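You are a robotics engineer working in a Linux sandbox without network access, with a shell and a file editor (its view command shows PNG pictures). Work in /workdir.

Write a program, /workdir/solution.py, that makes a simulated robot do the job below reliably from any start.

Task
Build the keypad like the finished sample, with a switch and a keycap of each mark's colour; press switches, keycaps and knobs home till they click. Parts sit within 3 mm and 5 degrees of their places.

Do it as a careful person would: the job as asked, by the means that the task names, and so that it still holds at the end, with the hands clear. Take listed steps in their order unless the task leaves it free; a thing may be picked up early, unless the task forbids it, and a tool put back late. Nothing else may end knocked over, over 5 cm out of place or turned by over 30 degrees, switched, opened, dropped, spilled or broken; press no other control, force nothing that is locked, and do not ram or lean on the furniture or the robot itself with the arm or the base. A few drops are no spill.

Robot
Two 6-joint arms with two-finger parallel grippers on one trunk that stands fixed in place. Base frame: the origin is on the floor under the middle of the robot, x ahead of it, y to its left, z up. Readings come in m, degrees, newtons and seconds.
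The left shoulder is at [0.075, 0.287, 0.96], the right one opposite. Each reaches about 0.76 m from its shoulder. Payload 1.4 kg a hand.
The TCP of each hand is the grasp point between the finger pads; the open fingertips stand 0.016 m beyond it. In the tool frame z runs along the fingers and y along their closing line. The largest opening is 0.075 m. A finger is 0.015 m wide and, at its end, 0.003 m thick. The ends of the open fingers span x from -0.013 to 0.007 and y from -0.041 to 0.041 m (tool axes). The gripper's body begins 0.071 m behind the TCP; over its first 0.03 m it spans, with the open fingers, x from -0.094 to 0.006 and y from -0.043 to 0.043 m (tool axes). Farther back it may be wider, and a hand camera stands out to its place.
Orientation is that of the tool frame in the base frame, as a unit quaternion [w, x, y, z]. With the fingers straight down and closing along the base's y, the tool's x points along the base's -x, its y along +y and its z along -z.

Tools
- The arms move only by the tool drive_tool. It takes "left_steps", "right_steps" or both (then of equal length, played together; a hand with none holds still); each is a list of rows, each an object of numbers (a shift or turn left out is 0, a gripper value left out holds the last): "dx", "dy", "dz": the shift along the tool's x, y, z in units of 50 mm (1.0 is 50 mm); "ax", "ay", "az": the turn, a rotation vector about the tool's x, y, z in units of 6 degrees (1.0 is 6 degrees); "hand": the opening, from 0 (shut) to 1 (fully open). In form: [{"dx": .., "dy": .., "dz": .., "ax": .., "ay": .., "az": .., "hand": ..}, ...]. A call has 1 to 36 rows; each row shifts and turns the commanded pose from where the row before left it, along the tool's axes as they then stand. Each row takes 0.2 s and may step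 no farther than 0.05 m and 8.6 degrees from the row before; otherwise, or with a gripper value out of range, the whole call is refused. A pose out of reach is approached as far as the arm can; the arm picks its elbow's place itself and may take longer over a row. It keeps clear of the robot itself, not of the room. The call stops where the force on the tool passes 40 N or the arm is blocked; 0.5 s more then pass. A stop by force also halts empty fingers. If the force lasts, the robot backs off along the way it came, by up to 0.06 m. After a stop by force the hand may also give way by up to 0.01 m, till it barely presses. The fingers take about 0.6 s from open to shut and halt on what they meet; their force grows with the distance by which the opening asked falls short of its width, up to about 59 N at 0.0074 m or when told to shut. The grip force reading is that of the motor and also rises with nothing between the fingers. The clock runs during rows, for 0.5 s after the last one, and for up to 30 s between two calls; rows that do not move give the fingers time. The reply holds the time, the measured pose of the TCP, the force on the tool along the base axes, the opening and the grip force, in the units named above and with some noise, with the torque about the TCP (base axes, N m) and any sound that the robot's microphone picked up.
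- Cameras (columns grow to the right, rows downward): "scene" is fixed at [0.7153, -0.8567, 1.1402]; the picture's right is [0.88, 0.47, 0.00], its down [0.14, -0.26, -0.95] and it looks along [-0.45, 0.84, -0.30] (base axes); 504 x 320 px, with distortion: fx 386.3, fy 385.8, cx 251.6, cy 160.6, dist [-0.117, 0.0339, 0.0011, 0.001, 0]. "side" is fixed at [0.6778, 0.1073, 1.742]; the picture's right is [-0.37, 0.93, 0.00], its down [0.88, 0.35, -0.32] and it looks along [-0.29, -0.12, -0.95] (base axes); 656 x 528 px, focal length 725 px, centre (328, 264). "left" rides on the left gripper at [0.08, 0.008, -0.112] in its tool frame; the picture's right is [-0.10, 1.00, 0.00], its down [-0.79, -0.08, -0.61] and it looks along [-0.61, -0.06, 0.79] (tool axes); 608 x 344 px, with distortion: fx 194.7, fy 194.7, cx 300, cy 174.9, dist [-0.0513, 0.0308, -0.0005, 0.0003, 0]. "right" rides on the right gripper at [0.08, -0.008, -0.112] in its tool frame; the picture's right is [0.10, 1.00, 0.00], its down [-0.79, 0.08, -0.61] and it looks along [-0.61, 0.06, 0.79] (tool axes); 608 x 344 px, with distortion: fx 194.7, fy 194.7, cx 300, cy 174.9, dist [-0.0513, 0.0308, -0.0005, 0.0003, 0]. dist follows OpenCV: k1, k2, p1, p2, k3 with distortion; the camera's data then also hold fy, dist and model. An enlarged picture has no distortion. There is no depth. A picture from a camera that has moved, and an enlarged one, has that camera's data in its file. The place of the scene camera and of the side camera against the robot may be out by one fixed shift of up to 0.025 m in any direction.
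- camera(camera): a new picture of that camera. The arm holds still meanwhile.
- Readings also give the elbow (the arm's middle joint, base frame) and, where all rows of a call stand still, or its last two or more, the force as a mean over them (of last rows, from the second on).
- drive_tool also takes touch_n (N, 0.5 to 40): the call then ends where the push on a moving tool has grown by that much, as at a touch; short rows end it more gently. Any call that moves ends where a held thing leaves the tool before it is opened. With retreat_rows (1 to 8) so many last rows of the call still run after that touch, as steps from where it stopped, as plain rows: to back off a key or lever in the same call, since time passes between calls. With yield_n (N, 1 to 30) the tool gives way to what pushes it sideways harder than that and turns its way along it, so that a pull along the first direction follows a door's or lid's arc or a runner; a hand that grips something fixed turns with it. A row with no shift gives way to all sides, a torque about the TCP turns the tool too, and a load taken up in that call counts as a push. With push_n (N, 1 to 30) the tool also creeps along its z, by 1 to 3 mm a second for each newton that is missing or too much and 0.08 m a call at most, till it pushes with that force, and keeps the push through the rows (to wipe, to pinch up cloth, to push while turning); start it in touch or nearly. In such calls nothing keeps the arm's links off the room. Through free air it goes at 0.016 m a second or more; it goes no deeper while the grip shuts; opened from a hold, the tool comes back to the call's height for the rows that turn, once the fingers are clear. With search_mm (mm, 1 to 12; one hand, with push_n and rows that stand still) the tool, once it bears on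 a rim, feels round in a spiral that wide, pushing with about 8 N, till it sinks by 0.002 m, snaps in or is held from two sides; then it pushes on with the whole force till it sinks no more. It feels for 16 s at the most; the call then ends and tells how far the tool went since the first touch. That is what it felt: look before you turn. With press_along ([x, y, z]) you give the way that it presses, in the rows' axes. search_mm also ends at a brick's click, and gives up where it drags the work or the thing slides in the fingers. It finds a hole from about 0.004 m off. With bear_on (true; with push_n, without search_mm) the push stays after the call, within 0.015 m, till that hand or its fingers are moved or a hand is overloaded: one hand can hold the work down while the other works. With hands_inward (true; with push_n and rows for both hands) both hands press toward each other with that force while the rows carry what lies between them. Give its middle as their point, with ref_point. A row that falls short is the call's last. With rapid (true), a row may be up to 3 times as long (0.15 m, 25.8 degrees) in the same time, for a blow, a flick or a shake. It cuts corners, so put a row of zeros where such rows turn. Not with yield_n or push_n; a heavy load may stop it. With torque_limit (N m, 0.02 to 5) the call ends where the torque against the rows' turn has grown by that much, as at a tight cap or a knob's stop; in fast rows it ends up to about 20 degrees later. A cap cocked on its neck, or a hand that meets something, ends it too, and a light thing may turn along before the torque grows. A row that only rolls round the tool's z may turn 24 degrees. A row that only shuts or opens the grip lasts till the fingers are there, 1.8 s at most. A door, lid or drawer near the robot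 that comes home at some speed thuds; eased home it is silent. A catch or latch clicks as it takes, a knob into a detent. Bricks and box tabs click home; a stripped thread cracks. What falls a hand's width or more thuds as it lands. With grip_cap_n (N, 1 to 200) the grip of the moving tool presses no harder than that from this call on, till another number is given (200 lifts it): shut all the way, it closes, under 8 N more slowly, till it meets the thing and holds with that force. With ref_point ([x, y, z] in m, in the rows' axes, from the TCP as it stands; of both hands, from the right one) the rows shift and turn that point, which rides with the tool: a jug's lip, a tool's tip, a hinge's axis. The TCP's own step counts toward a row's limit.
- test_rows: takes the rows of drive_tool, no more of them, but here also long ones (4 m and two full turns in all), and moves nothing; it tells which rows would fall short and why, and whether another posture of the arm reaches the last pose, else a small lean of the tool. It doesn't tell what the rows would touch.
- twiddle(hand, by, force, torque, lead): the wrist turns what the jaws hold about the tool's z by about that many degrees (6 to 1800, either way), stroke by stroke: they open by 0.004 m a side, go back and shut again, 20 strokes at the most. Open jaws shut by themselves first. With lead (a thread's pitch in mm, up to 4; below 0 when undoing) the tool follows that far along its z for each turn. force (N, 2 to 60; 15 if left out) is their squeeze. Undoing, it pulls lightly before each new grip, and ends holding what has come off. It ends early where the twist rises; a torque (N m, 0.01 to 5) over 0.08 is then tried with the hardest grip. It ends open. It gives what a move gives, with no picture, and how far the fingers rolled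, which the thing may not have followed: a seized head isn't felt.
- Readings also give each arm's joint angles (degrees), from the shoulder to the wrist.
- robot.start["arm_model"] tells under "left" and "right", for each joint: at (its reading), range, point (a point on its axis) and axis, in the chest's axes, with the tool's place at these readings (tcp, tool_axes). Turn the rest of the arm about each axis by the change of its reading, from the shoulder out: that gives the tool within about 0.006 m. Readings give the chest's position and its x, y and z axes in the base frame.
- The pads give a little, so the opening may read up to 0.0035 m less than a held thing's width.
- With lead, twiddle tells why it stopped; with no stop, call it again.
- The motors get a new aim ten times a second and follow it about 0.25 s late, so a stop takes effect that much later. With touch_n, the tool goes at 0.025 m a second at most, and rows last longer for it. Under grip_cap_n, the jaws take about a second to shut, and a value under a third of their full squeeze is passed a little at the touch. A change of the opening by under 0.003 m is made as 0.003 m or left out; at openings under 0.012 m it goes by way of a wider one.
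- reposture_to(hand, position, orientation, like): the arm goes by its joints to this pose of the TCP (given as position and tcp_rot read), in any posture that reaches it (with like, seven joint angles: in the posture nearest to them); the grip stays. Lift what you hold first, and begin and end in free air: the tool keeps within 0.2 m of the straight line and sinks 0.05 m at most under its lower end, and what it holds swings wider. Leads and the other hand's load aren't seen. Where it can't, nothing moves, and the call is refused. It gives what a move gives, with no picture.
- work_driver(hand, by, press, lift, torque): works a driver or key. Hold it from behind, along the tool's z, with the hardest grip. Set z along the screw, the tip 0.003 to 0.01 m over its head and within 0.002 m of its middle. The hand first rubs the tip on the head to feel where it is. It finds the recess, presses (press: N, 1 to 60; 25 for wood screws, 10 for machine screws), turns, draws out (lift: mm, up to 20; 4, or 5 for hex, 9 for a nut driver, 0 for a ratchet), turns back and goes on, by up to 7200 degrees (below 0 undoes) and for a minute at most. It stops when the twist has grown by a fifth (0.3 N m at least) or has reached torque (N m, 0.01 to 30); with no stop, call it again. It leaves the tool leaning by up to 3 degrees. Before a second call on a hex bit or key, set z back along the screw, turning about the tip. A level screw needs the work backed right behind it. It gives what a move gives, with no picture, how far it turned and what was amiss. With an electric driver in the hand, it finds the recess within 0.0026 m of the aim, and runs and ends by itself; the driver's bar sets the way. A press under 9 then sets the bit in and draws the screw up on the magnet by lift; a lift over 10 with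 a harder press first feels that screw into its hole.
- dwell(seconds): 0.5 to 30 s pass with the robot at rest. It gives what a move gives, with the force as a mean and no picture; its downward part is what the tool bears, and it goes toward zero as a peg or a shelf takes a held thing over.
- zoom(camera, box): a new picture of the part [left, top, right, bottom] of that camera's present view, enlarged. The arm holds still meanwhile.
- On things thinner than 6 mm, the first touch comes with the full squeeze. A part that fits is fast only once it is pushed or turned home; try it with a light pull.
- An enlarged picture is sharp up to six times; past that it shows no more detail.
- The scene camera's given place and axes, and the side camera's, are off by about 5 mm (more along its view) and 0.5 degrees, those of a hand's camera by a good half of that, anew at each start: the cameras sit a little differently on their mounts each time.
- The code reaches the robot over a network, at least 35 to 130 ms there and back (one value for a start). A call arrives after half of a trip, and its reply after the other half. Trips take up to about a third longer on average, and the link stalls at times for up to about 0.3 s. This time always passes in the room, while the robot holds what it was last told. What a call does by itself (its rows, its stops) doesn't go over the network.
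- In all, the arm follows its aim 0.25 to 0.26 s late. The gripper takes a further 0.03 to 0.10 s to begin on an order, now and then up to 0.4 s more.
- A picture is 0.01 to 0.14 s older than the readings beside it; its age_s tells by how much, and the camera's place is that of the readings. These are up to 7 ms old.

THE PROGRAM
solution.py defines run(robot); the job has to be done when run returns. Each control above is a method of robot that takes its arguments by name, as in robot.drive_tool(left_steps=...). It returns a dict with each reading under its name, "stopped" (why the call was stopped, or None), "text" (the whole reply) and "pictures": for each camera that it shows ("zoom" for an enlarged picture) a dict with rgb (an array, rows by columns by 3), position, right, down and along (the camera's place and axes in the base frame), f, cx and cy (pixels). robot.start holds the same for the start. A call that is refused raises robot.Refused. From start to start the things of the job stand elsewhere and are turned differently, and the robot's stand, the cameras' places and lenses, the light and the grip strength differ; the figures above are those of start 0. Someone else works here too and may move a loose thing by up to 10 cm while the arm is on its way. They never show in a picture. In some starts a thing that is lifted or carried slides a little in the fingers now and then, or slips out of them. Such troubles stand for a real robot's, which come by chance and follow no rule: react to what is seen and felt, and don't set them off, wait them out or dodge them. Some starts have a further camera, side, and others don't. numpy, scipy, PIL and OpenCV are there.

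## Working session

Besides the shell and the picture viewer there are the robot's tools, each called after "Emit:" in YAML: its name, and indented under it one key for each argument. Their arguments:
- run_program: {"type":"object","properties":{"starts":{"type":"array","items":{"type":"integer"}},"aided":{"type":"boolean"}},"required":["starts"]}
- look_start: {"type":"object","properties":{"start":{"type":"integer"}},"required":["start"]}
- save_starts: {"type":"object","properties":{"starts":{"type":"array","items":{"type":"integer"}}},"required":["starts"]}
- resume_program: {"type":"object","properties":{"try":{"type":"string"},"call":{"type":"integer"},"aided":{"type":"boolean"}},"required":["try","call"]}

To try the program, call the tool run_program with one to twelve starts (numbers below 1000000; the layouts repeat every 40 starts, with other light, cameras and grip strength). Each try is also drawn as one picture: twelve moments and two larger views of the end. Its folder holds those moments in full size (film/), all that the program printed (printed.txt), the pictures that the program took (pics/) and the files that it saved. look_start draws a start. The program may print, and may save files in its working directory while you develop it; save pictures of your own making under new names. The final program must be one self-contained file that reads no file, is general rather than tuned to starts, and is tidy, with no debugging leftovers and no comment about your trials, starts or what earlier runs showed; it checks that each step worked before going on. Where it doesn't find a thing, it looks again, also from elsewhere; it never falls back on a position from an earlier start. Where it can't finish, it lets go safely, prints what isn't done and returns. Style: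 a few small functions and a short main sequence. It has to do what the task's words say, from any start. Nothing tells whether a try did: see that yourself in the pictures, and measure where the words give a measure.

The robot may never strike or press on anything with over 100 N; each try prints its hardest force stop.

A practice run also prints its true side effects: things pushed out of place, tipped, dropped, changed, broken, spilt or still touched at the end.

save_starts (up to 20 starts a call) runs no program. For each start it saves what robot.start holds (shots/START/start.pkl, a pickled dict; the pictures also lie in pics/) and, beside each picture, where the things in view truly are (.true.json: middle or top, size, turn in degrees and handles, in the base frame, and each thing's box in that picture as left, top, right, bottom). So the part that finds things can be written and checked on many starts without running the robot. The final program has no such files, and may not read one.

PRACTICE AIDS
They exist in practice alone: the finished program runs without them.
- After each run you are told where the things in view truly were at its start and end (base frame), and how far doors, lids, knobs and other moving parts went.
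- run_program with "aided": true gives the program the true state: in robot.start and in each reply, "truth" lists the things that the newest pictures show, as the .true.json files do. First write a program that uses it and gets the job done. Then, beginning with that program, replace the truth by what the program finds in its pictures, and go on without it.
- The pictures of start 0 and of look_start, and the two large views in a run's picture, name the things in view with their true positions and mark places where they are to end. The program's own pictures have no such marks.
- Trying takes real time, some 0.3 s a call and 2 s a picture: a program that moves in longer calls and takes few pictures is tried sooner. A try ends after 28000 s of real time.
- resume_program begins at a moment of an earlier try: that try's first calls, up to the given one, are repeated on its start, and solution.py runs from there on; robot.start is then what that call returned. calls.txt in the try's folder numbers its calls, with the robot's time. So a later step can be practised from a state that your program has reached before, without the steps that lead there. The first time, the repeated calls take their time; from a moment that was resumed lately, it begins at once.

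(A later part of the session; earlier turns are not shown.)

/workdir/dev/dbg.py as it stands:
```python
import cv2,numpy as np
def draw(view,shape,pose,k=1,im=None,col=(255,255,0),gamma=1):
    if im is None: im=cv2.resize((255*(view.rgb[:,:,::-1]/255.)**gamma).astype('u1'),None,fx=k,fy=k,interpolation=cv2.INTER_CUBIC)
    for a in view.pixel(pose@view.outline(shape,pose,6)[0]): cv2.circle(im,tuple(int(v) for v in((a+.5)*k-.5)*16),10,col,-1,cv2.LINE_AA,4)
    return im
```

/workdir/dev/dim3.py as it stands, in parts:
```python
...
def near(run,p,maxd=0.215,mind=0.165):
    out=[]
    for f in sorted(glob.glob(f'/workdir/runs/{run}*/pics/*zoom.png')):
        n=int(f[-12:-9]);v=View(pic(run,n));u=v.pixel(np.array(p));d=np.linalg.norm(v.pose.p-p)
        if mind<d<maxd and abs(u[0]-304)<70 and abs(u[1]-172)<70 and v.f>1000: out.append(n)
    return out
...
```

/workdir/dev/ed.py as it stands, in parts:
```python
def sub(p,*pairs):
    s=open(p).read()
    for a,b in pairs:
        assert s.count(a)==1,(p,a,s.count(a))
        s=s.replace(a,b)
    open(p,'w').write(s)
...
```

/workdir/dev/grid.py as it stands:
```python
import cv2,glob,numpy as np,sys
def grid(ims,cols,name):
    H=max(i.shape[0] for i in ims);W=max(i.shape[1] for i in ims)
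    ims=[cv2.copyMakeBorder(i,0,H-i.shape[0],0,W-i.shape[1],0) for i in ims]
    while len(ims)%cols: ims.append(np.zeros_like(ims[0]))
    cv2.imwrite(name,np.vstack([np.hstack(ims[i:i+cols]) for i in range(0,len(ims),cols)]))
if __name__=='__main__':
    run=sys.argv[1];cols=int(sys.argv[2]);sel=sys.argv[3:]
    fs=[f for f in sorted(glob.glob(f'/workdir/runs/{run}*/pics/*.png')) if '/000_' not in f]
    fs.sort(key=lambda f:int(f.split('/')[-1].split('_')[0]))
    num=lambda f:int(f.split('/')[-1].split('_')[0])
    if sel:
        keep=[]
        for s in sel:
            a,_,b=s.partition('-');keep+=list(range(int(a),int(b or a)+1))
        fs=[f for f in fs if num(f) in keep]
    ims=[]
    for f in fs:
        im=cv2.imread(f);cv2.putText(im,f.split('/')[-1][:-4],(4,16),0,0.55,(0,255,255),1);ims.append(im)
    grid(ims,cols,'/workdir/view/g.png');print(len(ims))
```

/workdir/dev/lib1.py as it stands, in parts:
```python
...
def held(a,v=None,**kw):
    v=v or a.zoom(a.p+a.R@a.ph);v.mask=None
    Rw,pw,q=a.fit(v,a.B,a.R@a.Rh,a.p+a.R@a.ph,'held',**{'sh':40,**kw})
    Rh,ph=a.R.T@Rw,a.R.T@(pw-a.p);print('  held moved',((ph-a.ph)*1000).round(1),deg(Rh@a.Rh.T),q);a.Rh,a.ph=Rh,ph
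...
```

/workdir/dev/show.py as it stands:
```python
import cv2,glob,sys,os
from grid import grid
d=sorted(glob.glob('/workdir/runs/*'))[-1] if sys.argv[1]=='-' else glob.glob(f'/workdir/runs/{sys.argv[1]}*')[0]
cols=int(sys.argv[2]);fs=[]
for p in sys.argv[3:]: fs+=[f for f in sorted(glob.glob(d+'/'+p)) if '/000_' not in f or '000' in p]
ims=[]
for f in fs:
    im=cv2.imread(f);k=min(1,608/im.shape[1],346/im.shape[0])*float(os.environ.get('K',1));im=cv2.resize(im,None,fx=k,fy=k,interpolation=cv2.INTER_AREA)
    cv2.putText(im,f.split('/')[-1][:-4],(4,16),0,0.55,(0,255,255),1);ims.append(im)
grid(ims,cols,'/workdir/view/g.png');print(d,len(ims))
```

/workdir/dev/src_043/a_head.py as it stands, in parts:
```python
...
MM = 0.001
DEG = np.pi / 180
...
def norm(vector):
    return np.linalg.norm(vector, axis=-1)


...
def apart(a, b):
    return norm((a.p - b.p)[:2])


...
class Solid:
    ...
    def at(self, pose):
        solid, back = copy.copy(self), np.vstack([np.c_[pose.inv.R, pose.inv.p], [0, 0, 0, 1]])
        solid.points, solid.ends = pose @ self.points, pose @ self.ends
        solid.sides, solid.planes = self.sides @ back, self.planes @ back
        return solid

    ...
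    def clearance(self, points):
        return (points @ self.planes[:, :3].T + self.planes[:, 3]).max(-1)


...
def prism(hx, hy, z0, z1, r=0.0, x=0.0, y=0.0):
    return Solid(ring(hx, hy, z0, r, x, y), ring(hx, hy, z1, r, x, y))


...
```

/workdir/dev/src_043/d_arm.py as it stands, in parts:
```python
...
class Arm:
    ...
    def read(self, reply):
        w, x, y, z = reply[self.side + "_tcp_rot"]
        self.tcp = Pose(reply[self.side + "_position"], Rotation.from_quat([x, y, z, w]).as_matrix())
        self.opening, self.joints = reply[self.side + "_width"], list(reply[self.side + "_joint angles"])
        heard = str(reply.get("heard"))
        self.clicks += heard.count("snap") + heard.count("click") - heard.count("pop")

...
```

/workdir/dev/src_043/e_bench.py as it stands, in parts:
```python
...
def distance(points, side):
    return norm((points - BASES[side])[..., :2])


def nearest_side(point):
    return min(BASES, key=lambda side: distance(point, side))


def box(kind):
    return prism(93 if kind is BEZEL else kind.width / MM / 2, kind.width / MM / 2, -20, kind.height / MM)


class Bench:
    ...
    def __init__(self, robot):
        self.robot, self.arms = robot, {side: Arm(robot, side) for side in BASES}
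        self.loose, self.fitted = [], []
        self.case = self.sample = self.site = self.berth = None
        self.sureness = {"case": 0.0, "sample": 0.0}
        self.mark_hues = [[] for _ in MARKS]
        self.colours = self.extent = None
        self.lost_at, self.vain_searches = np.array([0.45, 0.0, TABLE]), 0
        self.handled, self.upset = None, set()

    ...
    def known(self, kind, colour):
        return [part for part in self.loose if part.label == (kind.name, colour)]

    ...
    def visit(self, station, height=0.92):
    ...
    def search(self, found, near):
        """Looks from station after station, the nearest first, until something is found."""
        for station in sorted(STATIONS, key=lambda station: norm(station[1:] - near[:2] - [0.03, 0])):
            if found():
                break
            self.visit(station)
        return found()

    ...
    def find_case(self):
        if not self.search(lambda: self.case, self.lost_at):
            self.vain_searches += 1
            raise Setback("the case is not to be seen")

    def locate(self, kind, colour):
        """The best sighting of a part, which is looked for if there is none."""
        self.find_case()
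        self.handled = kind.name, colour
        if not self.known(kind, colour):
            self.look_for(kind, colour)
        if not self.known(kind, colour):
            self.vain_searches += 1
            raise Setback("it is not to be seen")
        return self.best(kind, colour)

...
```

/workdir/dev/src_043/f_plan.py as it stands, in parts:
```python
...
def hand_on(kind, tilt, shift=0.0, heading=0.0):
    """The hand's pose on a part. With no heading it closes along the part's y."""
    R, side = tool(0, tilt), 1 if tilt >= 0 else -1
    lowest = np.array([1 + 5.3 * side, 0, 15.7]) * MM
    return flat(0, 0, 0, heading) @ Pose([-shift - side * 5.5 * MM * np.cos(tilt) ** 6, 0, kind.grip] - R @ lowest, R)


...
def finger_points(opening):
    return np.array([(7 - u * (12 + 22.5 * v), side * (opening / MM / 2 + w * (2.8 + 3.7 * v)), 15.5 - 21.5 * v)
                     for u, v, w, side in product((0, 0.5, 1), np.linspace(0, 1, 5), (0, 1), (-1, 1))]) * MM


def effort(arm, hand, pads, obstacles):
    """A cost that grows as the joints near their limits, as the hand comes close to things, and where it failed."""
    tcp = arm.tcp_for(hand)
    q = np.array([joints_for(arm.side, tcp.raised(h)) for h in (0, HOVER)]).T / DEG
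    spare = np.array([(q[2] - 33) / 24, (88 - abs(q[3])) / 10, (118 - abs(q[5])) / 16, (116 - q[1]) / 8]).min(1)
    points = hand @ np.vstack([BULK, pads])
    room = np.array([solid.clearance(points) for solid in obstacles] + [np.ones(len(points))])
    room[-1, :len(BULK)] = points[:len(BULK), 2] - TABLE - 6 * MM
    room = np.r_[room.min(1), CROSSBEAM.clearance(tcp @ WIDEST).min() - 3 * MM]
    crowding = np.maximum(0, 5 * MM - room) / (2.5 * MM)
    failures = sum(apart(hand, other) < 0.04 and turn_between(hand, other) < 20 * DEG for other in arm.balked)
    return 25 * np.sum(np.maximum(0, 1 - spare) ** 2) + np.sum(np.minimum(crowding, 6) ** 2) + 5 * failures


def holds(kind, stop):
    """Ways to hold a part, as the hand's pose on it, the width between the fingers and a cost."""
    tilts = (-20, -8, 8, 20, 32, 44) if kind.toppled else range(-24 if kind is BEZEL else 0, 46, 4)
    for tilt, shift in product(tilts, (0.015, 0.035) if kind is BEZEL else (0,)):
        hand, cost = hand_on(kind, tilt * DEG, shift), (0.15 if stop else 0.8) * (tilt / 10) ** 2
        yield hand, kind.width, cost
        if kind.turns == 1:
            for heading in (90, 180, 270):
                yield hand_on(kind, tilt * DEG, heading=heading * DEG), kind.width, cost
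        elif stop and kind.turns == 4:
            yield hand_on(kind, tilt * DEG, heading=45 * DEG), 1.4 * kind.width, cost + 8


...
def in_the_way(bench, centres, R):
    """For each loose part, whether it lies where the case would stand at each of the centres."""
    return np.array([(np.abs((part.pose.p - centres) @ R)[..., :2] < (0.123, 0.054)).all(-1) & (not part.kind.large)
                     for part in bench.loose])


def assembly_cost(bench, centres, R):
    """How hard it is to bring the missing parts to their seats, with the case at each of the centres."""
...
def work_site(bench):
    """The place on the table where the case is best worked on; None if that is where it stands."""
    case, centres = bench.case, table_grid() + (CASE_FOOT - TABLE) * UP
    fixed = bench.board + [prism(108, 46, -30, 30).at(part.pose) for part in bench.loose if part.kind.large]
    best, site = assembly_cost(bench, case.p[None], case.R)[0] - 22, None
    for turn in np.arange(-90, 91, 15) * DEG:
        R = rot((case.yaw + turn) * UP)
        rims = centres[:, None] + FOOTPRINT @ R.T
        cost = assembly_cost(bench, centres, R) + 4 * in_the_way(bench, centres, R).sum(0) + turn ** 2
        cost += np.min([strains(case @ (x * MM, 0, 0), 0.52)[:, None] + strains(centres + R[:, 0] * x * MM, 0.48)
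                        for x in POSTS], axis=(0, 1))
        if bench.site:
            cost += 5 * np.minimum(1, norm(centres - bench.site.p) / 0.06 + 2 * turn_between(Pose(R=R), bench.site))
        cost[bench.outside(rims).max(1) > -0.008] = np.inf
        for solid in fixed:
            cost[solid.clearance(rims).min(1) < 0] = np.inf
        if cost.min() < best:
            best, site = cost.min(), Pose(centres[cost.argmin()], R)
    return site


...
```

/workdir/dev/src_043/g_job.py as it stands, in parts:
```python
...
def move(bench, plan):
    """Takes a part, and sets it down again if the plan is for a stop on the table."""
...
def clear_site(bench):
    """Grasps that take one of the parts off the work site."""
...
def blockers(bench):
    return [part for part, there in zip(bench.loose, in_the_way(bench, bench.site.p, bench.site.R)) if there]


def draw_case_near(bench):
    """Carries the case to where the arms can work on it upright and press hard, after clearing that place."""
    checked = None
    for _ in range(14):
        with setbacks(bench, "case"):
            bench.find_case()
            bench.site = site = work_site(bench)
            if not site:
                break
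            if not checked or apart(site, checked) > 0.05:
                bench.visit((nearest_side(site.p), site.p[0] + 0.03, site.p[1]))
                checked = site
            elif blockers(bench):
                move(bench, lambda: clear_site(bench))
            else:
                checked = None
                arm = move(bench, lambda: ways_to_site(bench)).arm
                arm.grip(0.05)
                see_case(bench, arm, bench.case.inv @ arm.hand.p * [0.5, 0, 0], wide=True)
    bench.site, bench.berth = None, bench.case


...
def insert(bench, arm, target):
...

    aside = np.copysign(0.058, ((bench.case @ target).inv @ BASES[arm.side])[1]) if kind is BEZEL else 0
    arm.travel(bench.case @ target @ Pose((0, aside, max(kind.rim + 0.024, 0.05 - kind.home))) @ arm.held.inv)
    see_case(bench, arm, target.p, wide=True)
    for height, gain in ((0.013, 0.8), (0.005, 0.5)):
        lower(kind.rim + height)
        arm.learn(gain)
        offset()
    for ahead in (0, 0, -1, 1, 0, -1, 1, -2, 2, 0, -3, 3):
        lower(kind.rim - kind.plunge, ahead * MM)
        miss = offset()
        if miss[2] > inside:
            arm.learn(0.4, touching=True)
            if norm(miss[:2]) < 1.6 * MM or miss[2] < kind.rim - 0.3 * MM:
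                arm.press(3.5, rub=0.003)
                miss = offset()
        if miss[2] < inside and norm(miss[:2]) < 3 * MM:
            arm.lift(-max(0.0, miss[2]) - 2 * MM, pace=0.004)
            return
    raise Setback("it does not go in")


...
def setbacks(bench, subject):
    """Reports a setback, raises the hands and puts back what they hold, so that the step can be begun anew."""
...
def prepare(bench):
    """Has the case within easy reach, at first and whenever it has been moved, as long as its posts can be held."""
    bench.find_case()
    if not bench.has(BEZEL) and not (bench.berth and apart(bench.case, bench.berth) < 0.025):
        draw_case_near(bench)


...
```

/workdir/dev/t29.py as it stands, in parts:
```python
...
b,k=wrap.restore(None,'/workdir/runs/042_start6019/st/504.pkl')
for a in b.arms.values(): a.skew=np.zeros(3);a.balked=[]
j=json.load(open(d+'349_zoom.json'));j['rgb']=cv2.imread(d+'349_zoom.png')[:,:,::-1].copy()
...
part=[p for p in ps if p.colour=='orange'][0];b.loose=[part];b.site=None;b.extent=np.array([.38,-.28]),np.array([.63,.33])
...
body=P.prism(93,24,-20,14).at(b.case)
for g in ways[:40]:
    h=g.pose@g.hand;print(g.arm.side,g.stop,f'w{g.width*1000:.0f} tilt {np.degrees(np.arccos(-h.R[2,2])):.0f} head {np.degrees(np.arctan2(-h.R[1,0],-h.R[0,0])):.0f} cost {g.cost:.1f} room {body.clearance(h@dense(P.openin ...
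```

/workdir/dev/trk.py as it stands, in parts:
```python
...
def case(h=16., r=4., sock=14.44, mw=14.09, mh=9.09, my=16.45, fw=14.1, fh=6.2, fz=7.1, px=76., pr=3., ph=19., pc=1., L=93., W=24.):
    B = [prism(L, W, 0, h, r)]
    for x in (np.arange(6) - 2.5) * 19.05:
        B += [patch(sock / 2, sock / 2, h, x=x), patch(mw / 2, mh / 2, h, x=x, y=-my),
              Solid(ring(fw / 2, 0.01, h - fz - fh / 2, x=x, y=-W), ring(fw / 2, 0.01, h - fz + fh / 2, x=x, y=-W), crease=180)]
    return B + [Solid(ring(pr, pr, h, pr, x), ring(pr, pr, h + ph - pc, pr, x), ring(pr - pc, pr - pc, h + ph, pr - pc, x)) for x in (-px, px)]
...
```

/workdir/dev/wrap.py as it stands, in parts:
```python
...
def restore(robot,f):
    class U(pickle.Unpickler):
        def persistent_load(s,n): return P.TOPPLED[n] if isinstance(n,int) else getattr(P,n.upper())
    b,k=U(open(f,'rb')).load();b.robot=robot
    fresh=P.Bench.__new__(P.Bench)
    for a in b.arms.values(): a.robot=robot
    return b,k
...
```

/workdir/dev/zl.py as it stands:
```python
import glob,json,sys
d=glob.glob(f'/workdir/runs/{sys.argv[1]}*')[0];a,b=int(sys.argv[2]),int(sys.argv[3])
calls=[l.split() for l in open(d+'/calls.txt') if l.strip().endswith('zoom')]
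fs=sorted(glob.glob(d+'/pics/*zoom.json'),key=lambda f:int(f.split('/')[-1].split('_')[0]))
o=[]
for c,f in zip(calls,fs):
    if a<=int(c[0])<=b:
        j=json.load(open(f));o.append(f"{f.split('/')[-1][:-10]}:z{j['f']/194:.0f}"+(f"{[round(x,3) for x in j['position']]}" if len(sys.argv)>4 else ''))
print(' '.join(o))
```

```bash
cd /workdir/dev; python3 - <<'EOF'
from ed import *
sub('src/e_bench.py',
('''def box(kind):''','''def station_for(point):
    """A station from which a point of the table shows in the middle of the picture."""
    side = nearest_side(point)
    return side, point[0] - 0.3 * max(0.0, distance(point, side) - 0.3), point[1]


def box(kind):'''),
('''        self.loose, self.fitted = [], []
''','''        self.loose, self.fitted, self.barred = [], [], []
'''),
('''norm(station[1:] - near[:2] - [0.03, 0])''','''norm(np.subtract(station[1:], station_for(near)[1:]))'''))
sub('src/f_plan.py',
('''product((0, 0.5, 1), np.linspace(0, 1, 5), (0, 1), (-1, 1))''','''product((0, 0.5, 1), np.linspace(0, 1, 9), (0, 1), (-1, 1))'''),
('''    crowding = np.maximum(0, 5 * MM - room) / (2.5 * MM)
''','''    crowding = (np.clip(5 * MM - room, 0, 0.015) / (2.5 * MM)) ** 2 + 8 * np.clip(1 - room / (2 * MM), 0, 1)
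'''),
('''np.sum(np.minimum(crowding, 6) ** 2)''','''crowding.sum()'''),
('''        if kind.turns == 1:
''','''        if stop and not kind.large and not kind.toppled:
            yield hand_on(kind, tilt * DEG, 0.004), kind.width, cost + 2
        if kind.turns == 1:
'''),
('''< (0.123, 0.054))''','''< (0.128, 0.058))'''),
('''    fixed = bench.board + [prism(108, 46, -30, 30).at(part.pose) for part in bench.loose if part.kind.large]
    best, site = assembly_cost(bench, case.p[None], case.R)[0] - 22, None
''','''    fixed = bench.board + [prism(108, 46, -30, 30).at(part.pose) for part in bench.loose if part.kind.large]
    must_go = any(solid.clearance(case.p) < 0 for solid in bench.barred)
    best, site = assembly_cost(bench, case.p[None], case.R)[0] - 22 + 200 * must_go, None
'''),
('''        for solid in fixed:
''','''        for solid in fixed + bench.barred:
'''))
sub('src/g_job.py',
('''            if not checked or apart(site, checked) > 0.05:
                bench.visit((nearest_side(site.p), site.p[0] + 0.03, site.p[1]))
                checked = site
            elif blockers(bench):
                move(bench, lambda: clear_site(bench))
            else:
                checked = None
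''','''            just_seen, checked = checked and apart(site, checked) < 0.03, None
            if not just_seen:
                bench.visit(station_for(site.p))
                checked = site
            elif blockers(bench):
                move(bench, lambda: clear_site(bench))
            else:
'''),
('''    for _ in range(14):
        with setbacks(bench, "case"):''','''    for _ in range(24):
        with setbacks(bench, "case"):'''),
('''    """Has the case within easy reach, at first and whenever it has been moved, as long as its posts can be held."""
    bench.find_case()
''','''    """Has the case within easy reach while its posts can be held, and moves it on if it may be hiding a part."""
    bench.find_case()
    if bench.vain_searches:
        bench.barred, bench.berth = [prism(105, 36, -30, 30).at(bench.case)], None
'''))
EOF
sh mk.sh; sed -i 's/^for a in b.arms.values(): a.skew=np.zeros(3);a.balked=\[\]/&\nb.barred=[]/; s/ways\[:40\]/ways[:12]/; s/^ps=P.find_parts.*/ps=P.find_parts(v,v.mask(b.keypad,b.case),set())/' t29.py; python3 t29.py; grep -n "def draw_case_near" -A26 src/g_job.py
```

```text
{'case': (<[469.  200.7 756.2] [  1.3  -3.2 -91.7]>, np.float64(0.6927198864469829))}
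left True w16 tilt 24 head -26 cost 7.2 room 1.4 coarse 2.4
left True w16 tilt 28 head -26 cost 7.4 room 2.3 coarse 2.5
left True w16 tilt 32 head -26 cost 7.7 room 2.5 coarse 2.6
left True w16 tilt 36 head -26 cost 8.0 room 2.7 coarse 2.8
left True w16 tilt 40 head -26 cost 8.3 room 3.0 coarse 3.1
left True w16 tilt 44 head -26 cost 8.6 room 3.5 coarse 3.5
left True w16 tilt 20 head -26 cost 9.9 room 1.3 coarse 1.5
left True w16 tilt 16 head -26 cost 14.3 room 1.2 coarse 0.6
left True w16 tilt 12 head -26 cost 15.1 room 0.3 coarse 0.4
left False w16 tilt 12 head -26 cost 15.2 room -1.5 coarse -1.0
left True w16 tilt 8 head -26 cost 16.0 room -0.4 coarse 0.2
left False w16 tilt 16 head -26 cost 16.1 room -1.3 coarse -1.1
136:def draw_case_near(bench):
137-    """Carries the case to where the arms can work on it upright and press hard, after clearing that place."""
138-    checked = None
139-    for _ in range(24):
140-        with setbacks(bench, "case"):
141-            bench.find_case()
142-            bench.site = site = work_site(bench)
143-            if not site:
144-                break
145-            just_seen, checked = checked and apart(site, checked) < 0.03, None
146-            if not just_seen:
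147-                bench.visit(station_for(site.p))
148-                checked = site
149-            elif blockers(bench):
150-                move(bench, lambda: clear_site(bench))
151-            else:
152-                arm = move(bench, lambda: ways_to_site(bench)).arm
153-                arm.grip(0.05)
154-                see_case(bench, arm, bench.case.inv @ arm.hand.p * [0.5, 0, 0], wide=True)
155-    bench.site, bench.berth = None, bench.case
156-
157-
158-# ---------------------------------------------------------------- fitting a part
159-
160-FORCES = (9, 16, 22, 28)
161-
162-
```

```bash
cd /workdir/dev; python3 - <<'EOF'
from ed import *
sub('src/g_job.py',
('''    """Has the case within easy reach while its posts can be held, and moves it on if it may be hiding a part."""
    bench.find_case()
    if bench.vain_searches:
        bench.barred, bench.berth = [prism(105, 36, -30, 30).at(bench.case)], None
''','''    """Has the case within easy reach, at first and whenever it has been moved, as long as its posts can be held."""
    bench.find_case()
'''))
sub('src/e_bench.py',
('''        """The best sighting of a part, which is looked for if there is none."""
''','''        """The best sighting of a part, which is looked for if there is none. Failing that, the case has to move on."""
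'''),
('''        if not self.known(kind, colour):
            self.vain_searches += 1
''','''        if not self.known(kind, colour):
            self.barred, self.berth = [prism(105, 36, -30, 30).at(self.case)], None
            self.vain_searches += 1
'''))
EOF
sh mk.sh; python3 zl.py 043_start7003 380 640; echo; python3 zl.py 043_start7035 280 480
```

```text
429:z4 431:z4 433:z4 441:z4 443:z2 445:z4 447:z4 453:z4 457:z2 460:z6 462:z6 464:z6 466:z6 479:z2 482:z6 484:z6 486:z6 488:z6 492:z2 494:z4 496:z4 498:z4 505:z4 507:z2 510:z6 512:z6 514:z6 516:z6 518:z6 520:z6 522:z6 534:z2 537:z6 539:z6 543:z2 545:z4 547:z4 549:z4 555:z4 558:z2 561:z6 563:z6 565:z6 567:z6 569:z6 573:z2 575:z4 577:z4 579:z4 581:z4 583:z4 586:z4 588:z4 590:z4 592:z4 594:z4 596:z4 598:z4 600:z4 602:z4 604:z4 606:z4 609:z4 611:z4 613:z4 615:z4 617:z4 619:z4 629:z2 632:z6 634:z6 636:z6 638:z6 643:z2 645:z4 647:z4 649:z4 655:z4 657:z2 660:z6 662:z6 666:z2 668:z4 670:z4 672:z4 679:z4 681:z2 684:z6 686:z6 690:z2 692:z4 694:z4 696:z4 698:z4

326:z4 328:z2 331:z4 333:z4 339:z4 341:z2 344:z6 346:z6 351:z2 353:z4 355:z4 357:z4 363:z4 365:z2 369:z6 371:z6 375:z2 377:z4 379:z4 381:z4 388:z4 390:z2 393:z6 395:z6 397:z6 401:z2 403:z4 405:z4 407:z4 410:z4 412:z4 414:z4 416:z4 418:z4 420:z4 422:z4 424:z4 427:z4 429:z4 431:z4 433:z4 435:z4 437:z4 439:z4 441:z4 443:z4 446:z4 448:z4 450:z4 460:z2 464:z6 466:z6 468:z6 473:z2 475:z4 477:z4 479:z4 485:z4 487:z2 490:z6 492:z6 496:z2 499:z4 501:z4 503:z4 509:z4 511:z2 514:z6 516:z6 518:z6 520:z6 522:z6 524:z6 529:z2
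```

```bash
cd /workdir/dev; K=0.75 python3 show.py 043_start7003 4 'pics/569_*png' 'pics/573_*png' 'pics/577_*png' 'pics/579_*png' 'pics/583_*png' 'pics/594_*png' 'pics/619_*png' 'pics/649_*png'; cp ../view/g.png ../view/g1.png;  K=0.75 python3 show.py 043_start7035 4 'pics/397_*png' 'pics/401_*png' 'pics/405_*png' 'pics/407_*png' 'pics/412_*png' 'pics/427_*png' 'pics/450_*png' 'pics/479_*png'; python3 -c "
import cv2,numpy as np
cv2.imwrite('/workdir/view/g.png',np.vstack([cv2.imread('/workdir/view/g1.png'),cv2.imread('/workdir/view/g.png')]))"
```

```text
/workdir/runs/043_start7003 8
/workdir/runs/043_start7035 8
```

View /workdir/view/g.png

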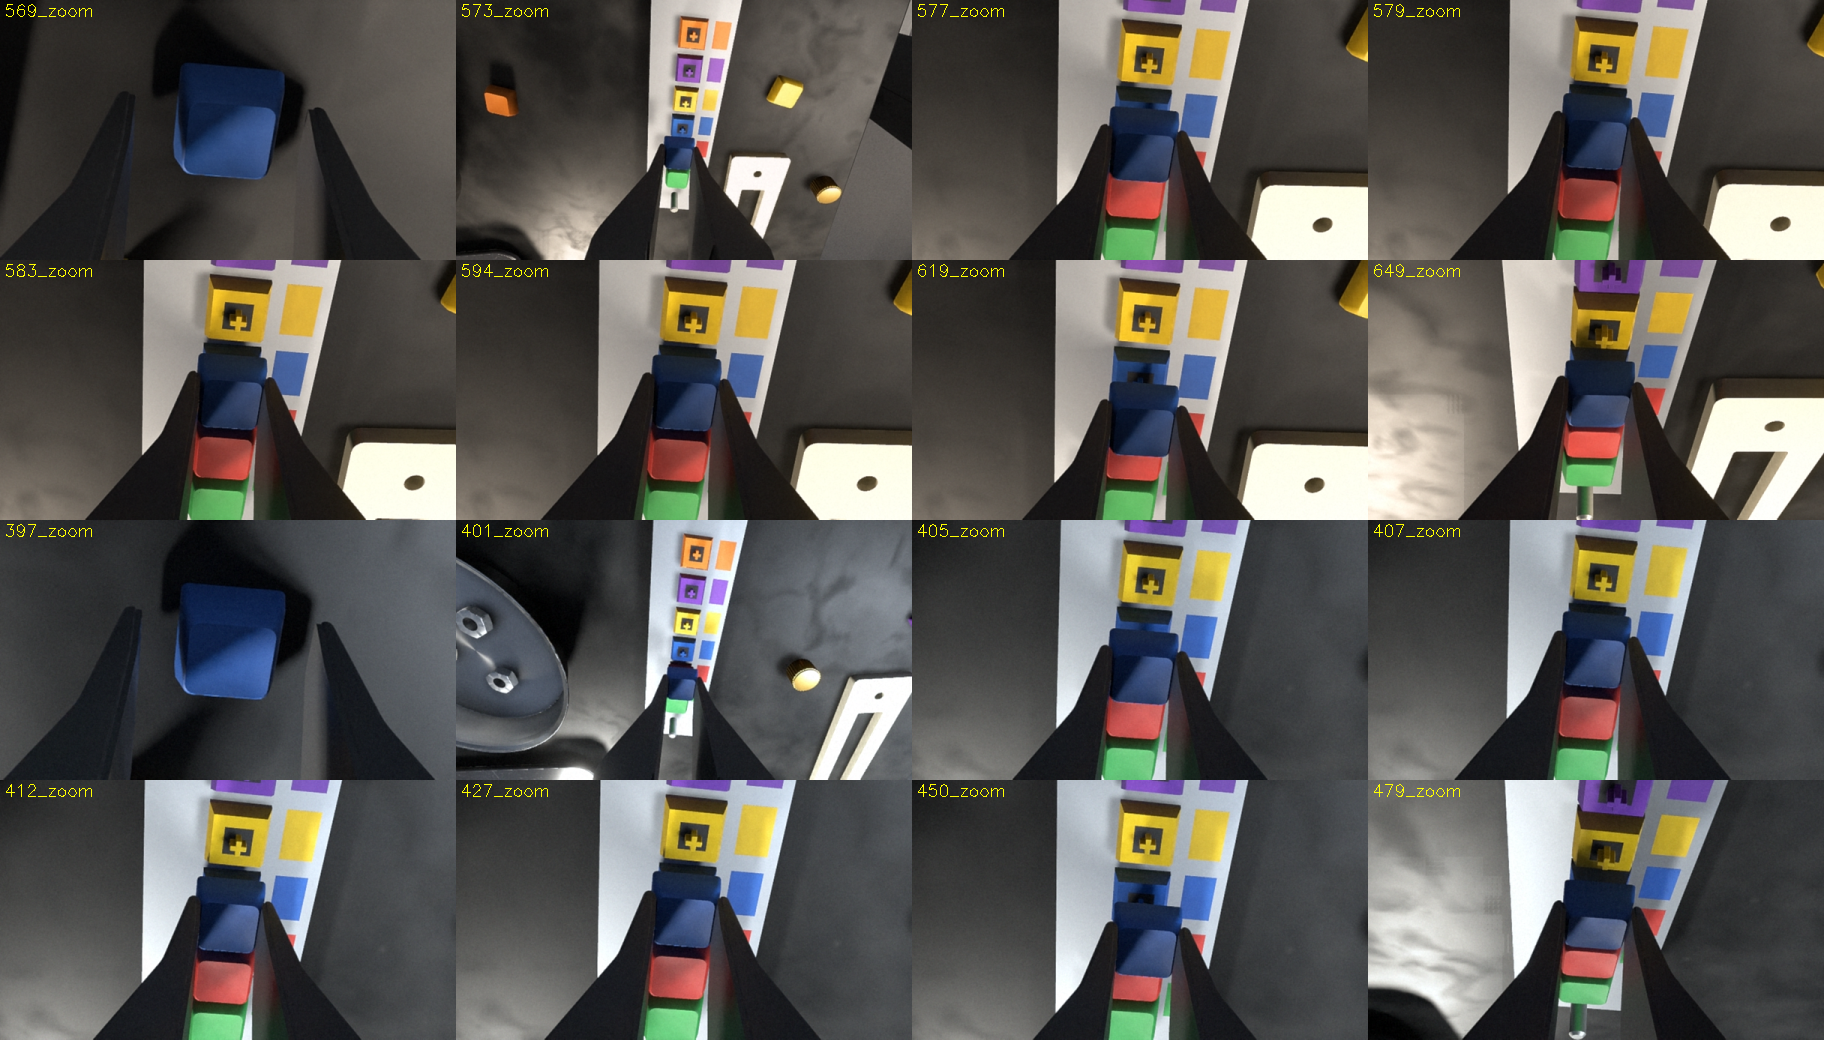

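```bash
cd /workdir/dev; sed -i 's/    fresh=P.Bench.__new__(P.Bench)/    b.__dict__.setdefault("barred",[])/' wrap.py; printf "import sys; sys.path.insert(0,'/workdir/dev')\nimport wrap\nrun=wrap.run\n" > /workdir/solution.py
```

```text
(no output)
```

Emit:
run_program:
  starts: [7012,7000,7003,7035]

```text
start 7012: the program ran to its end; ended at 1368 s after 734 calls; force stops 0; side effects: none; picture: runs/044_start7012/film.png
truly, at the start (base frame, m): keypad case middle [0.52, 0.07, 0.768], turned -90.0 degrees; keypad bezel middle [0.405, 0.07, 0.754], turned -90.0 degrees; green key switch middle [0.455, 0.076, 0.758], turned -64.0 degrees; green keycap middle [0.594, -0.094, 0.755], turned -81.0 degrees; red key switch middle [0.42, 0.402, 0.758], turned -45.0 degrees; red keycap middle [0.569, -0.165, 0.755], turned -166.0 degrees; blue key switch middle [0.458, 0.026, 0.758], turned 21.0 degrees; blue keycap middle [0.499, -0.077, 0.755], turned 17.0 degrees; yellow key switch middle [0.394, 0.266, 0.758], turned -176.0 degrees; yellow keycap middle [0.417, -0.079, 0.755], turned 64.0 degrees; purple key switch middle [0.45, 0.273, 0.758], turned -144.0 degrees; purple keycap middle [0.573, -0.024, 0.755], turned -126.0 degrees; orange key switch middle [0.397, 0.204, 0.758], turned -49.0 degrees; orange keycap middle [0.453, -0.027, 0.755], turned -1.0 degrees; brass knob middle [0.545, -0.075, 0.758], turned -105.0 degrees; brass knob middle [0.413, -0.211, 0.758], turned -152.0 degrees
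truly, at the end (base frame, m): keypad case middle [0.424, 0.271, 0.768], turned -91.0 degrees; keypad bezel middle [0.423, 0.271, 0.77], turned -91.0 degrees; green key switch middle [0.424, 0.319, 0.769], turned -178.0 degrees; green keycap middle [0.424, 0.319, 0.777], turned -90.0 degrees; red key switch middle [0.424, 0.3, 0.769], turned 179.0 degrees; red keycap middle [0.424, 0.3, 0.777], turned 90.0 degrees; blue key switch middle [0.424, 0.281, 0.769], turned -90.0 degrees; blue keycap middle [0.424, 0.281, 0.777], turned -90.0 degrees; yellow key switch middle [0.423, 0.262, 0.769], turned 89.0 degrees; yellow keycap middle [0.423, 0.262, 0.777], turned 0.0 degrees; purple key switch middle [0.423, 0.243, 0.769], turned 90.0 degrees; purple keycap middle [0.423, 0.243, 0.777], turned -179.0 degrees; orange key switch middle [0.423, 0.224, 0.769], turned 91.0 degrees; orange keycap middle [0.423, 0.224, 0.777], turned -91.0 degrees; brass knob middle [0.424, 0.347, 0.782], turned 151.0 degrees; brass knob middle [0.423, 0.195, 0.782], turned 118.0 degrees
{'calls': 500, 'relay': 12, 'setbacks': {'case: the place is empty after all': 1}, 'poke': 5} real 930

start 7000: the program ran to its end; ended at 1465 s after 784 calls; force stops 0; side effects: none; picture: runs/044_start7000/film.png
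truly, at the start (base frame, m): keypad case middle [0.563, -0.04, 0.768], turned -90.0 degrees; keypad bezel middle [0.455, -0.03, 0.754], turned -90.0 degrees; green key switch middle [0.504, -0.071, 0.758], turned 170.0 degrees; green keycap middle [0.499, -0.112, 0.755], turned 110.0 degrees; red key switch middle [0.614, 0.074, 0.758], turned 159.0 degrees; red keycap middle [0.512, -0.276, 0.755], turned 90.0 degrees; blue key switch middle [0.441, 0.328, 0.758], turned -141.0 degrees; blue keycap middle [0.4, -0.048, 0.755], turned 69.0 degrees; yellow key switch middle [0.429, 0.098, 0.758], turned -51.0 degrees; yellow keycap middle [0.531, -0.167, 0.755], turned -141.0 degrees; purple key switch middle [0.445, 0.288, 0.758], turned 52.0 degrees; purple keycap middle [0.43, -0.178, 0.755], turned 168.0 degrees; orange key switch middle [0.48, 0.109, 0.758], turned -29.0 degrees; orange keycap middle [0.587, -0.171, 0.755], turned 107.0 degrees; brass knob middle [0.623, 0.01, 0.758], turned -174.0 degrees; brass knob middle [0.589, -0.247, 0.758], turned -172.0 degrees
truly, at the end (base frame, m): keypad case middle [0.462, 0.225, 0.768], turned -80.0 degrees; keypad bezel middle [0.462, 0.225, 0.77], turned -80.0 degrees; green key switch middle [0.454, 0.272, 0.769], turned -171.0 degrees; green keycap middle [0.454, 0.272, 0.777], turned 100.0 degrees; red key switch middle [0.457, 0.253, 0.769], turned 10.0 degrees; red keycap middle [0.457, 0.253, 0.777], turned 10.0 degrees; blue key switch middle [0.46, 0.234, 0.769], turned 9.0 degrees; blue keycap middle [0.46, 0.234, 0.777], turned 100.0 degrees; yellow key switch middle [0.464, 0.216, 0.769], turned -79.0 degrees; yellow keycap middle [0.464, 0.216, 0.777], turned -169.0 degrees; purple key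 switch middle [0.467, 0.197, 0.769], turned 11.0 degrees; purple keycap middle [0.467, 0.197, 0.777], turned -170.0 degrees; orange key switch middle [0.47, 0.178, 0.769], turned -170.0 degrees; orange keycap middle [0.47, 0.178, 0.777], turned 100.0 degrees; brass knob middle [0.449, 0.3, 0.782], turned 153.0 degrees; brass knob middle [0.475, 0.15, 0.782], turned 112.0 degrees
{'calls': 534, 'relay': 13, 'poke': 6, 'setbacks': {'orange keycap: the hand does not get round it': 1}} real 977

start 7003: the program ran to its end; ended at 1198 s after 640 calls; force stops 0; side effects: none; picture: runs/044_start7003/film.png
truly, at the start (base frame, m): keypad case middle [0.502, -0.021, 0.768], turned -89.0 degrees; keypad bezel middle [0.416, -0.033, 0.754], turned -99.0 degrees; green key switch middle [0.401, 0.313, 0.758], turned -95.0 degrees; green keycap middle [0.418, 0.117, 0.755], turned 131.0 degrees; red key switch middle [0.444, 0.174, 0.758], turned -111.0 degrees; red keycap middle [0.608, -0.129, 0.755], turned -177.0 degrees; blue key switch middle [0.355, 0.1, 0.758], turned -70.0 degrees; blue keycap middle [0.484, -0.189, 0.755], turned 94.0 degrees; yellow key switch middle [0.386, 0.162, 0.758], turned -39.0 degrees; yellow keycap middle [0.387, -0.174, 0.755], turned 156.0 degrees; purple key switch middle [0.564, 0.056, 0.758], turned -61.0 degrees; purple keycap middle [0.494, -0.288, 0.755], turned -91.0 degrees; orange key switch middle [0.352, 0.014, 0.758], turned -75.0 degrees; orange keycap middle [0.588, -0.195, 0.755], turned -113.0 degrees; brass knob middle [0.343, -0.082, 0.758], turned -84.0 degrees; brass knob middle [0.573, -0.279, 0.758], turned 103.0 degrees
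truly, at the end (base frame, m): keypad case middle [0.457, -0.175, 0.768], turned -103.0 degrees; keypad bezel middle [0.458, -0.175, 0.77], turned -103.0 degrees; green key switch middle [0.468, -0.128, 0.769], turned 168.0 degrees; green keycap middle [0.468, -0.128, 0.777], turned -13.0 degrees; red key switch middle [0.464, -0.147, 0.769], turned -103.0 degrees; red keycap middle [0.464, -0.147, 0.777], turned -103.0 degrees; blue key switch middle [0.46, -0.165, 0.769], turned -14.0 degrees; blue keycap middle [0.46, -0.165, 0.777], turned -14.0 degrees; yellow key switch middle [0.455, -0.184, 0.769], turned -14.0 degrees; yellow keycap middle [0.455, -0.184, 0.777], turned 166.0 degrees; purple key switch middle [0.451, -0.202, 0.769], turned -13.0 degrees; purple keycap middle [0.451, -0.202, 0.777], turned -104.0 degrees; orange key switch middle [0.446, -0.221, 0.769], turned -14.0 degrees; orange keycap middle [0.446, -0.221, 0.777], turned -14.0 degrees; brass knob middle [0.44, -0.248, 0.782], turned -109.0 degrees; brass knob middle [0.475, -0.101, 0.782], turned 1.0 degrees
{'calls': 432, 'relay': 8, 'poke': 5, 'setbacks': {}} real 846

start 7035: the program ran to its end; ended at 1070 s after 596 calls; force stops 0; side effects: none; picture: runs/044_start7035/film.png
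truly, at the start (base frame, m): keypad case middle [0.509, -0.173, 0.768], turned -101.0 degrees; keypad bezel middle [0.355, -0.03, 0.754], turned -90.0 degrees; green key switch middle [0.427, 0.065, 0.758], turned 34.0 degrees; green keycap middle [0.432, -0.24, 0.755], turned 179.0 degrees; red key switch middle [0.296, -0.058, 0.758], turned -160.0 degrees; red keycap middle [0.303, -0.216, 0.755], turned 111.0 degrees; blue key switch middle [0.522, 0.025, 0.758], turned -147.0 degrees; blue keycap middle [0.405, -0.181, 0.755], turned 3.0 degrees; yellow key switch middle [0.301, 0.111, 0.758], turned -93.0 degrees; yellow keycap middle [0.346, 0.115, 0.755], turned -148.0 degrees; purple key switch middle [0.468, 0.01, 0.758], turned -43.0 degrees; purple keycap middle [0.342, -0.166, 0.755], turned 133.0 degrees; orange key switch middle [0.351, 0.268, 0.758], turned 80.0 degrees; orange keycap middle [0.519, 0.066, 0.755], turned 89.0 degrees; brass knob middle [0.421, -0.131, 0.758], turned 101.0 degrees; brass knob middle [0.511, -0.303, 0.758], turned -86.0 degrees
truly, at the end (base frame, m): keypad case middle [0.509, -0.173, 0.768], turned -101.0 degrees; keypad bezel middle [0.509, -0.173, 0.77], turned -101.0 degrees; green key switch middle [0.518, -0.127, 0.769], turned -9.0 degrees; green keycap middle [0.518, -0.127, 0.777], turned 169.0 degrees; red key switch middle [0.514, -0.145, 0.768], turned -101.0 degrees; red keycap middle [0.514, -0.145, 0.777], turned 170.0 degrees; blue key switch middle [0.511, -0.164, 0.769], turned -101.0 degrees; blue keycap middle [0.511, -0.164, 0.777], turned -12.0 degrees; yellow key switch middle [0.507, -0.183, 0.769], turned -11.0 degrees; yellow keycap middle [0.507, -0.183, 0.777], turned 169.0 degrees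; purple key switch middle [0.503, -0.201, 0.769], turned -101.0 degrees; purple keycap middle [0.503, -0.201, 0.777], turned 169.0 degrees; orange key switch middle [0.5, -0.22, 0.769], turned 79.0 degrees; orange keycap middle [0.5, -0.22, 0.777], turned 79.0 degrees; brass knob middle [0.523, -0.099, 0.782], turned -47.0 degrees; brass knob middle [0.494, -0.248, 0.782], turned -99.0 degrees
{'calls': 391, 'poke': 5, 'relay': 3, 'setbacks': {'blue keycap: it does not go in': 1}} real 831
```

```bash
cd /workdir/runs; awk '/== blue keycap/{f=1} /== yellow keycap/{f=0} f' 044_start7035/log.txt | cut -c1-190 | grep -v "scan" | sed 's/case q/q/; s/agree/a/; s/ rim.*//' | head -48; grep -n "^left skew\|^right skew" 044_start7035/log.txt | cut -c1-260
```

```text
== blue keycap t=595.6 real 432
  plan w18 blue keycap right cost 0.0  tilt 0 from <[ 401.4 -175.1  754.8] [ 0.9 -0.4 91.5]> q0.78 to <[-9.5  0.  20.4] [  0.   0. 180.]> 
   take v119 q0.86 tip [-4.7 -1.1 20.3] lean 0.2
   take v120 q0.70 tip [-4.7  1.   1.5] lean 1.0
   take v121 q0.72 tip [-5.6 -0.5  3.3] lean 1.3
  gripped 16.0 lag [-0.9 -1.7  0.3]
   see v122 W q0.84 lean 0.0 a 5 held q0.76/0.84 d[ 0.5 -0.2  0.3] rel <[ 3.2  1.2 26.2] [-0.3 -0.3  0.9]>
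   see v123  q0.45 lean 0.6 a 2 held q0.87/0.88/0.88/0.52/0.56/0.49 d[ 0.7 -0.  -0.2] rel <[-0.4  2.3 18.3] [-0.8  0.   0.1]>
   see v124  q0.45 lean 0.7 a 3 held q0.88/0.86/0.86/0.49/0.49/0.47 d[ 0.6 -0.1 -0.2] rel <[-0.2 -1.1 10.5] [-0.1  0.4  0.2]>
   see v125  q0.46 lean 0.7 a 3 held q0.82/0.79/0.79/0.47/0.46/0.41 d[ 0.4 -0.2  0.5] rel <[-0.5 -0.1  2.9] [-0.  -0.   0.2]>
   press 3.5
   see v126  q0.48 lean 0.5 a 3 held q0.84/0.80/0.80/0.45/0.47/0.42 d[ 0.3 -0.2  0.5] rel <[-0.8 -0.5  2.9] [-0.1 -0.2  0. ]>
   see v127  q0.49 lean 0.5 a 3 held q0.87/0.86/0.86/0.51/0.54/0.48 d[ 0.6 -0.1 -0.2] rel <[ 2.5  1.  10.2] [ 0.2  0.4 -0.1]>
   see v128  q0.47 lean 0.6 a 3 held q0.82/0.78/0.79/0.47/0.48/0.41 d[ 0.4 -0.2  0.4] rel <[-1.2 -0.5  2.8] [-0.1 -0.1  0.1]>
   press 3.5
   see v129  q0.43 lean 0.6 a 3 held q0.84/0.79/0.80/0.46/0.47/0.40 d[ 0.3 -0.2  0.4] rel <[-1.2 -0.6  2.8] [-0.2 -0.1  0. ]>
   see v130  q0.46 lean 0.6 a 3 held q0.86/0.86/0.86/0.54/0.52/0.47 d[ 0.6 -0.1 -0.2] rel <[ 2.8  0.9 10.2] [0.  0.1 0. ]>
   see v131  q0.47 lean 0.6 a 3 held q0.86/0.79/0.79/0.47/0.47/0.42 d[ 0.3 -0.2  0.5] rel <[-0.9 -0.   2.9] [-0.2 -0.2 -0. ]>
   press 3.5
   see v132  q0.48 lean 0.7 a 3 held q0.87/0.79/0.79/0.45/0.47/0.39 d[ 0.3 -0.2  0.5] rel <[-1.2 -0.4  3. ] [-0.4 -0.1 -0. ]>
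   see v133  q0.46 lean 0.7 a 3 held q0.85/0.79/0.79/0.45/0.46/0.40 d[ 0.3 -0.2  0.5] rel <[-1.1 -0.1  2.9] [-0.2 -0.1 -0.1]>
   press 3.5
   see v134  q0.48 lean 0.7 a 3 held q0.87/0.79/0.79/0.46/0.45/0.40 d[ 0.3 -0.2  0.4] rel <[-1.3 -0.4  2.9] [-0.3  0.1 -0.3]>
   see v135  q0.50 lean 0.6 a 3 held q0.89/0.86/0.86/0.49/0.51/0.48 d[ 0.6 -0.1 -0.2] rel <[ 2.   1.5 10.3] [-0.1  0.6 -0.3]>
   see v136  q0.43 lean 0.7 a 3 held q0.86/0.79/0.79/0.49/0.47/0.39 d[ 0.3 -0.2  0.4] rel <[-1.3 -0.5  2.9] [-0.4 -0.4  0.2]>
   press 3.5
   see v137  q0.44 lean 0.8 a 3 held q0.86/0.79/0.79/0.46/0.48/0.39 d[ 0.3 -0.2  0.4] rel <[-1.3 -0.6  3. ] [-0.3 -0.3  0. ]>
   see v138  q0.47 lean 0.6 a 3 held q0.86/0.80/0.80/0.45/0.48/0.41 d[ 0.3 -0.2  0.4] rel <[-0.7 -0.3  2.9] [ 0.2  0.1 -0.3]>
   press 3.5
   see v139  q0.47 lean 0.5 a 2 held q0.86/0.79/0.79/0.46/0.48/0.40 d[ 0.3 -0.2  0.4] rel <[-0.8 -0.6  2.9] [ 0.1  0.1 -0.2]>
   see v140  q0.49 lean 0.6 a 3 held q0.88/0.87/0.87/0.56/0.55/0.48 d[ 0.5 -0.1 -0.3] rel <[ 2.6  2.1 10.3] [-0.   0.5 -0.2]>
   see v141  q0.43 lean 0.7 a 3 held q0.86/0.79/0.78/0.48/0.47/0.39 d[ 0.3 -0.2  0.4] rel <[-1.3 -0.4  2.9] [-0.3 -0.4  0. ]>
   press 3.5
   see v142  q0.47 lean 0.5 a 3 held q0.85/0.79/0.79/0.43/0.48/0.42 d[ 0.3 -0.2  0.4] rel <[-1.3 -0.6  3.1] [-0.2 -0.2  0.1]>
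   see v143  q0.51 lean 0.6 a 2 held q0.89/0.87/0.86/0.49/0.52/0.42 d[ 0.6 -0.1 -0.3] rel <[ 3.7 -0.1 10.3] [-0.   0.2 -0. ]>
!! blue keycap: it does not go in
== blue keycap t=723.8 real 549
  plan w18 blue keycap right cost 4.6  tilt 24 from <[ 402.6 -177.   755.6] [ 0.8 -0.9 91. ]> q0.74 to <[-9.5  0.  20.4] [  0.   0. 180.]> 
   take v145 q0.86 tip [-1.3  1.1 17.5] lean 1.0
   take v146 q0.75 tip [-3.2  1.4  3.4] lean 1.1
   take v147 q0.81 tip [-3.6 -0.6  2.6] lean 1.0
  gripped 16.4 lag [ 0.1 -2.8  0.2]
   see v148 W q0.81 lean 0.0 a 4 held q0.94/0.82 d[ 0.5 -0.1  0.5] rel <[ 2.3  4.3 24.6] [-0.2  0.   0.4]>
   see v149  q0.52 lean 1.3 a 3 held q0.87/0.87/0.87/0.53/0.55/0.51 d[ 0.4 -0.1  0.5] rel <[-0.1  1.1 18.5] [-0.7  0.4 -0.2]>
   see v150  q0.52 lean 1.3 a 4 held q0.85/0.85/0.85/0.58/0.53/0.50 d[ 0.5 -0.1  0.4] rel <[-0.5  0.2  9.5] [-0.1 -0.1 -0.1]>
   see v151  q0.49 lean 1.3 a 4 held q0.80/0.84/0.84/0.52/0.53/0.46 d[ 0.5 -0.2  0.5] rel <[-1.3 -0.6  2.1] [-0.1 -0.2 -0.7]>
  heard snap
   press 9
23:left skew [[1.9, -1.2, 0.0], [1.4, -1.0, 0.0], [0.2, 0.0, 0.0]] mount <[  80.6    8.6 -110.3] [-28.5 -31.3  91.7]>
24:right skew [[-0.8, 4.8, 0.0], [-0.4, 4.9, 0.0]] mount <[  82.4  -10.7 -111.9] [-30.6 -27.5  81. ]>
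```

```bash
cd /workdir/runs; python3 - <<'E'
import glob,re,numpy as np
num=lambda s:np.array([float(x) for x in re.findall(r'-?\d+\.?\d*',s)])
acc={'keycap':[],'switch':[]};rej={'keycap':[],'switch':[]}
for f in sorted(glob.glob('03[3-9]*/log.txt')+glob.glob('04*/log.txt')):
    for seg in open(f).read().split('\n== ')[1:]:
        kind=seg.split()[1]
        if kind not in acc: continue
        body=seg.split('inspect')[0].split('!!')[0]
        rels=[num(l.split('rel <')[1])[:3] for l in body.split('\n') if 'rel <' in l and ' W ' not in l][2:]
        if not rels: continue
        ok='heard' in body
        for r in rels[:-1]: rej[kind].append((f[:13],r))
        (acc if ok else rej)[kind].append((f[:13],rels[-1]))
for kind in acc:
    print(kind,'last before press z',np.histogram([r[2] for _,r in acc[kind]],[-5,0,.5,1,1.5,2,2.5,2.8,3.2,3.6,4,5,20]))
    print(' others:');d={}
    for f,r in rej[kind]: d.setdefault(f,[]).append('(%.1f,%.1f,%.1f)'%tuple(r))
    for f in d:
        if kind=='keycap': print('  ',f,''.join(d[f][:7]))
E
```

```text
keycap last before press z (array([ 0,  0,  7, 28, 94, 41,  6,  3,  0,  0,  0,  0]), array([-5. ,  0. ,  0.5,  1. ,  1.5,  2. ,  2.5,  2.8,  3.2,  3.6,  4. ,
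        5. , 20. ]))
 others:
   036_start3018 (3.0,1.0,9.1)(-0.6,-0.8,3.6)(-0.5,-0.6,3.0)(0.3,-0.7,3.2)(0.5,0.7,8.5)(1.1,0.7,8.5)(1.2,1.9,8.6)
   037_start4021 (1.9,-0.1,4.9)
   038_start4035 (-1.1,-0.3,2.8)(-1.0,-0.5,3.0)
   038_start4036 (1.9,0.0,4.3)
   044_start7035 (-0.5,-0.1,2.9)(-0.8,-0.5,2.9)(2.5,1.0,10.2)(-1.2,-0.5,2.8)(-1.2,-0.6,2.8)(2.8,0.9,10.2)(-0.9,-0.0,2.9)
switch last before press z (array([0, 0, 0, 9, 5, 0, 0, 0, 0, 0, 0, 0]), array([-5. ,  0. ,  0.5,  1. ,  1.5,  2. ,  2.5,  2.8,  3.2,  3.6,  4. ,
        5. , 20. ]))
 others:
```

```bash
cd /workdir/dev; python3 - <<'EOF'
from ed import *
sub('src/g_job.py',
('''    for ahead in (0, 0, -1, 1, 0, -1, 1, -2, 2, 0, -3, 3):''','''    for tries, ahead in enumerate((0, 0, -1, 1, 0, -1, 1, -2, 2, 0, -3, 3), 1):'''),
('''        if miss[2] < inside and norm(miss[:2]) < 3 * MM:''','''        if miss[2] < inside + min(tries, 3) * 0.3 * MM and norm(miss[:2]) < 3 * MM:'''))
EOF
sh mk.sh; python3 zl.py 043_start7007 560 700; echo; python3 zl.py 043_start7021 570 700; echo;  python3 zl.py 043_start7035 520 700
```

```text
613:z2 615:z2 618:z2 625:z2 628:z2 631:z6 633:z6 638:z2 641:z6 643:z6 656:z2 659:z6 661:z6 665:z2 667:z4 669:z4 671:z4 679:z4 681:z3 684:z6 686:z6 698:z2 701:z6 703:z6 705:z6 710:z2 712:z4 714:z4 722:z4

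625:z6 628:z6 633:z2 635:z4 637:z4 639:z4 646:z4 649:z3 653:z6 655:z6 665:z3 667:z3 669:z3 672:z6 674:z6 685:z3 688:z6 690:z6 701:z3 704:z6 706:z6 719:z3 722:z6 724:z6 728:z2 730:z4 732:z4 734:z4 741:z4

571:z2 573:z4 575:z4 577:z4 583:z4 586:z2 589:z2 591:z2 595:z2 597:z2 599:z2 601:z2 608:z2 610:z2 613:z6 615:z6 620:z2 622:z4 624:z4 626:z4 633:z4 635:z2 638:z6 640:z6 645:z2 648:z2 651:z6 653:z6 657:z2 659:z4 661:z4 669:z4
```

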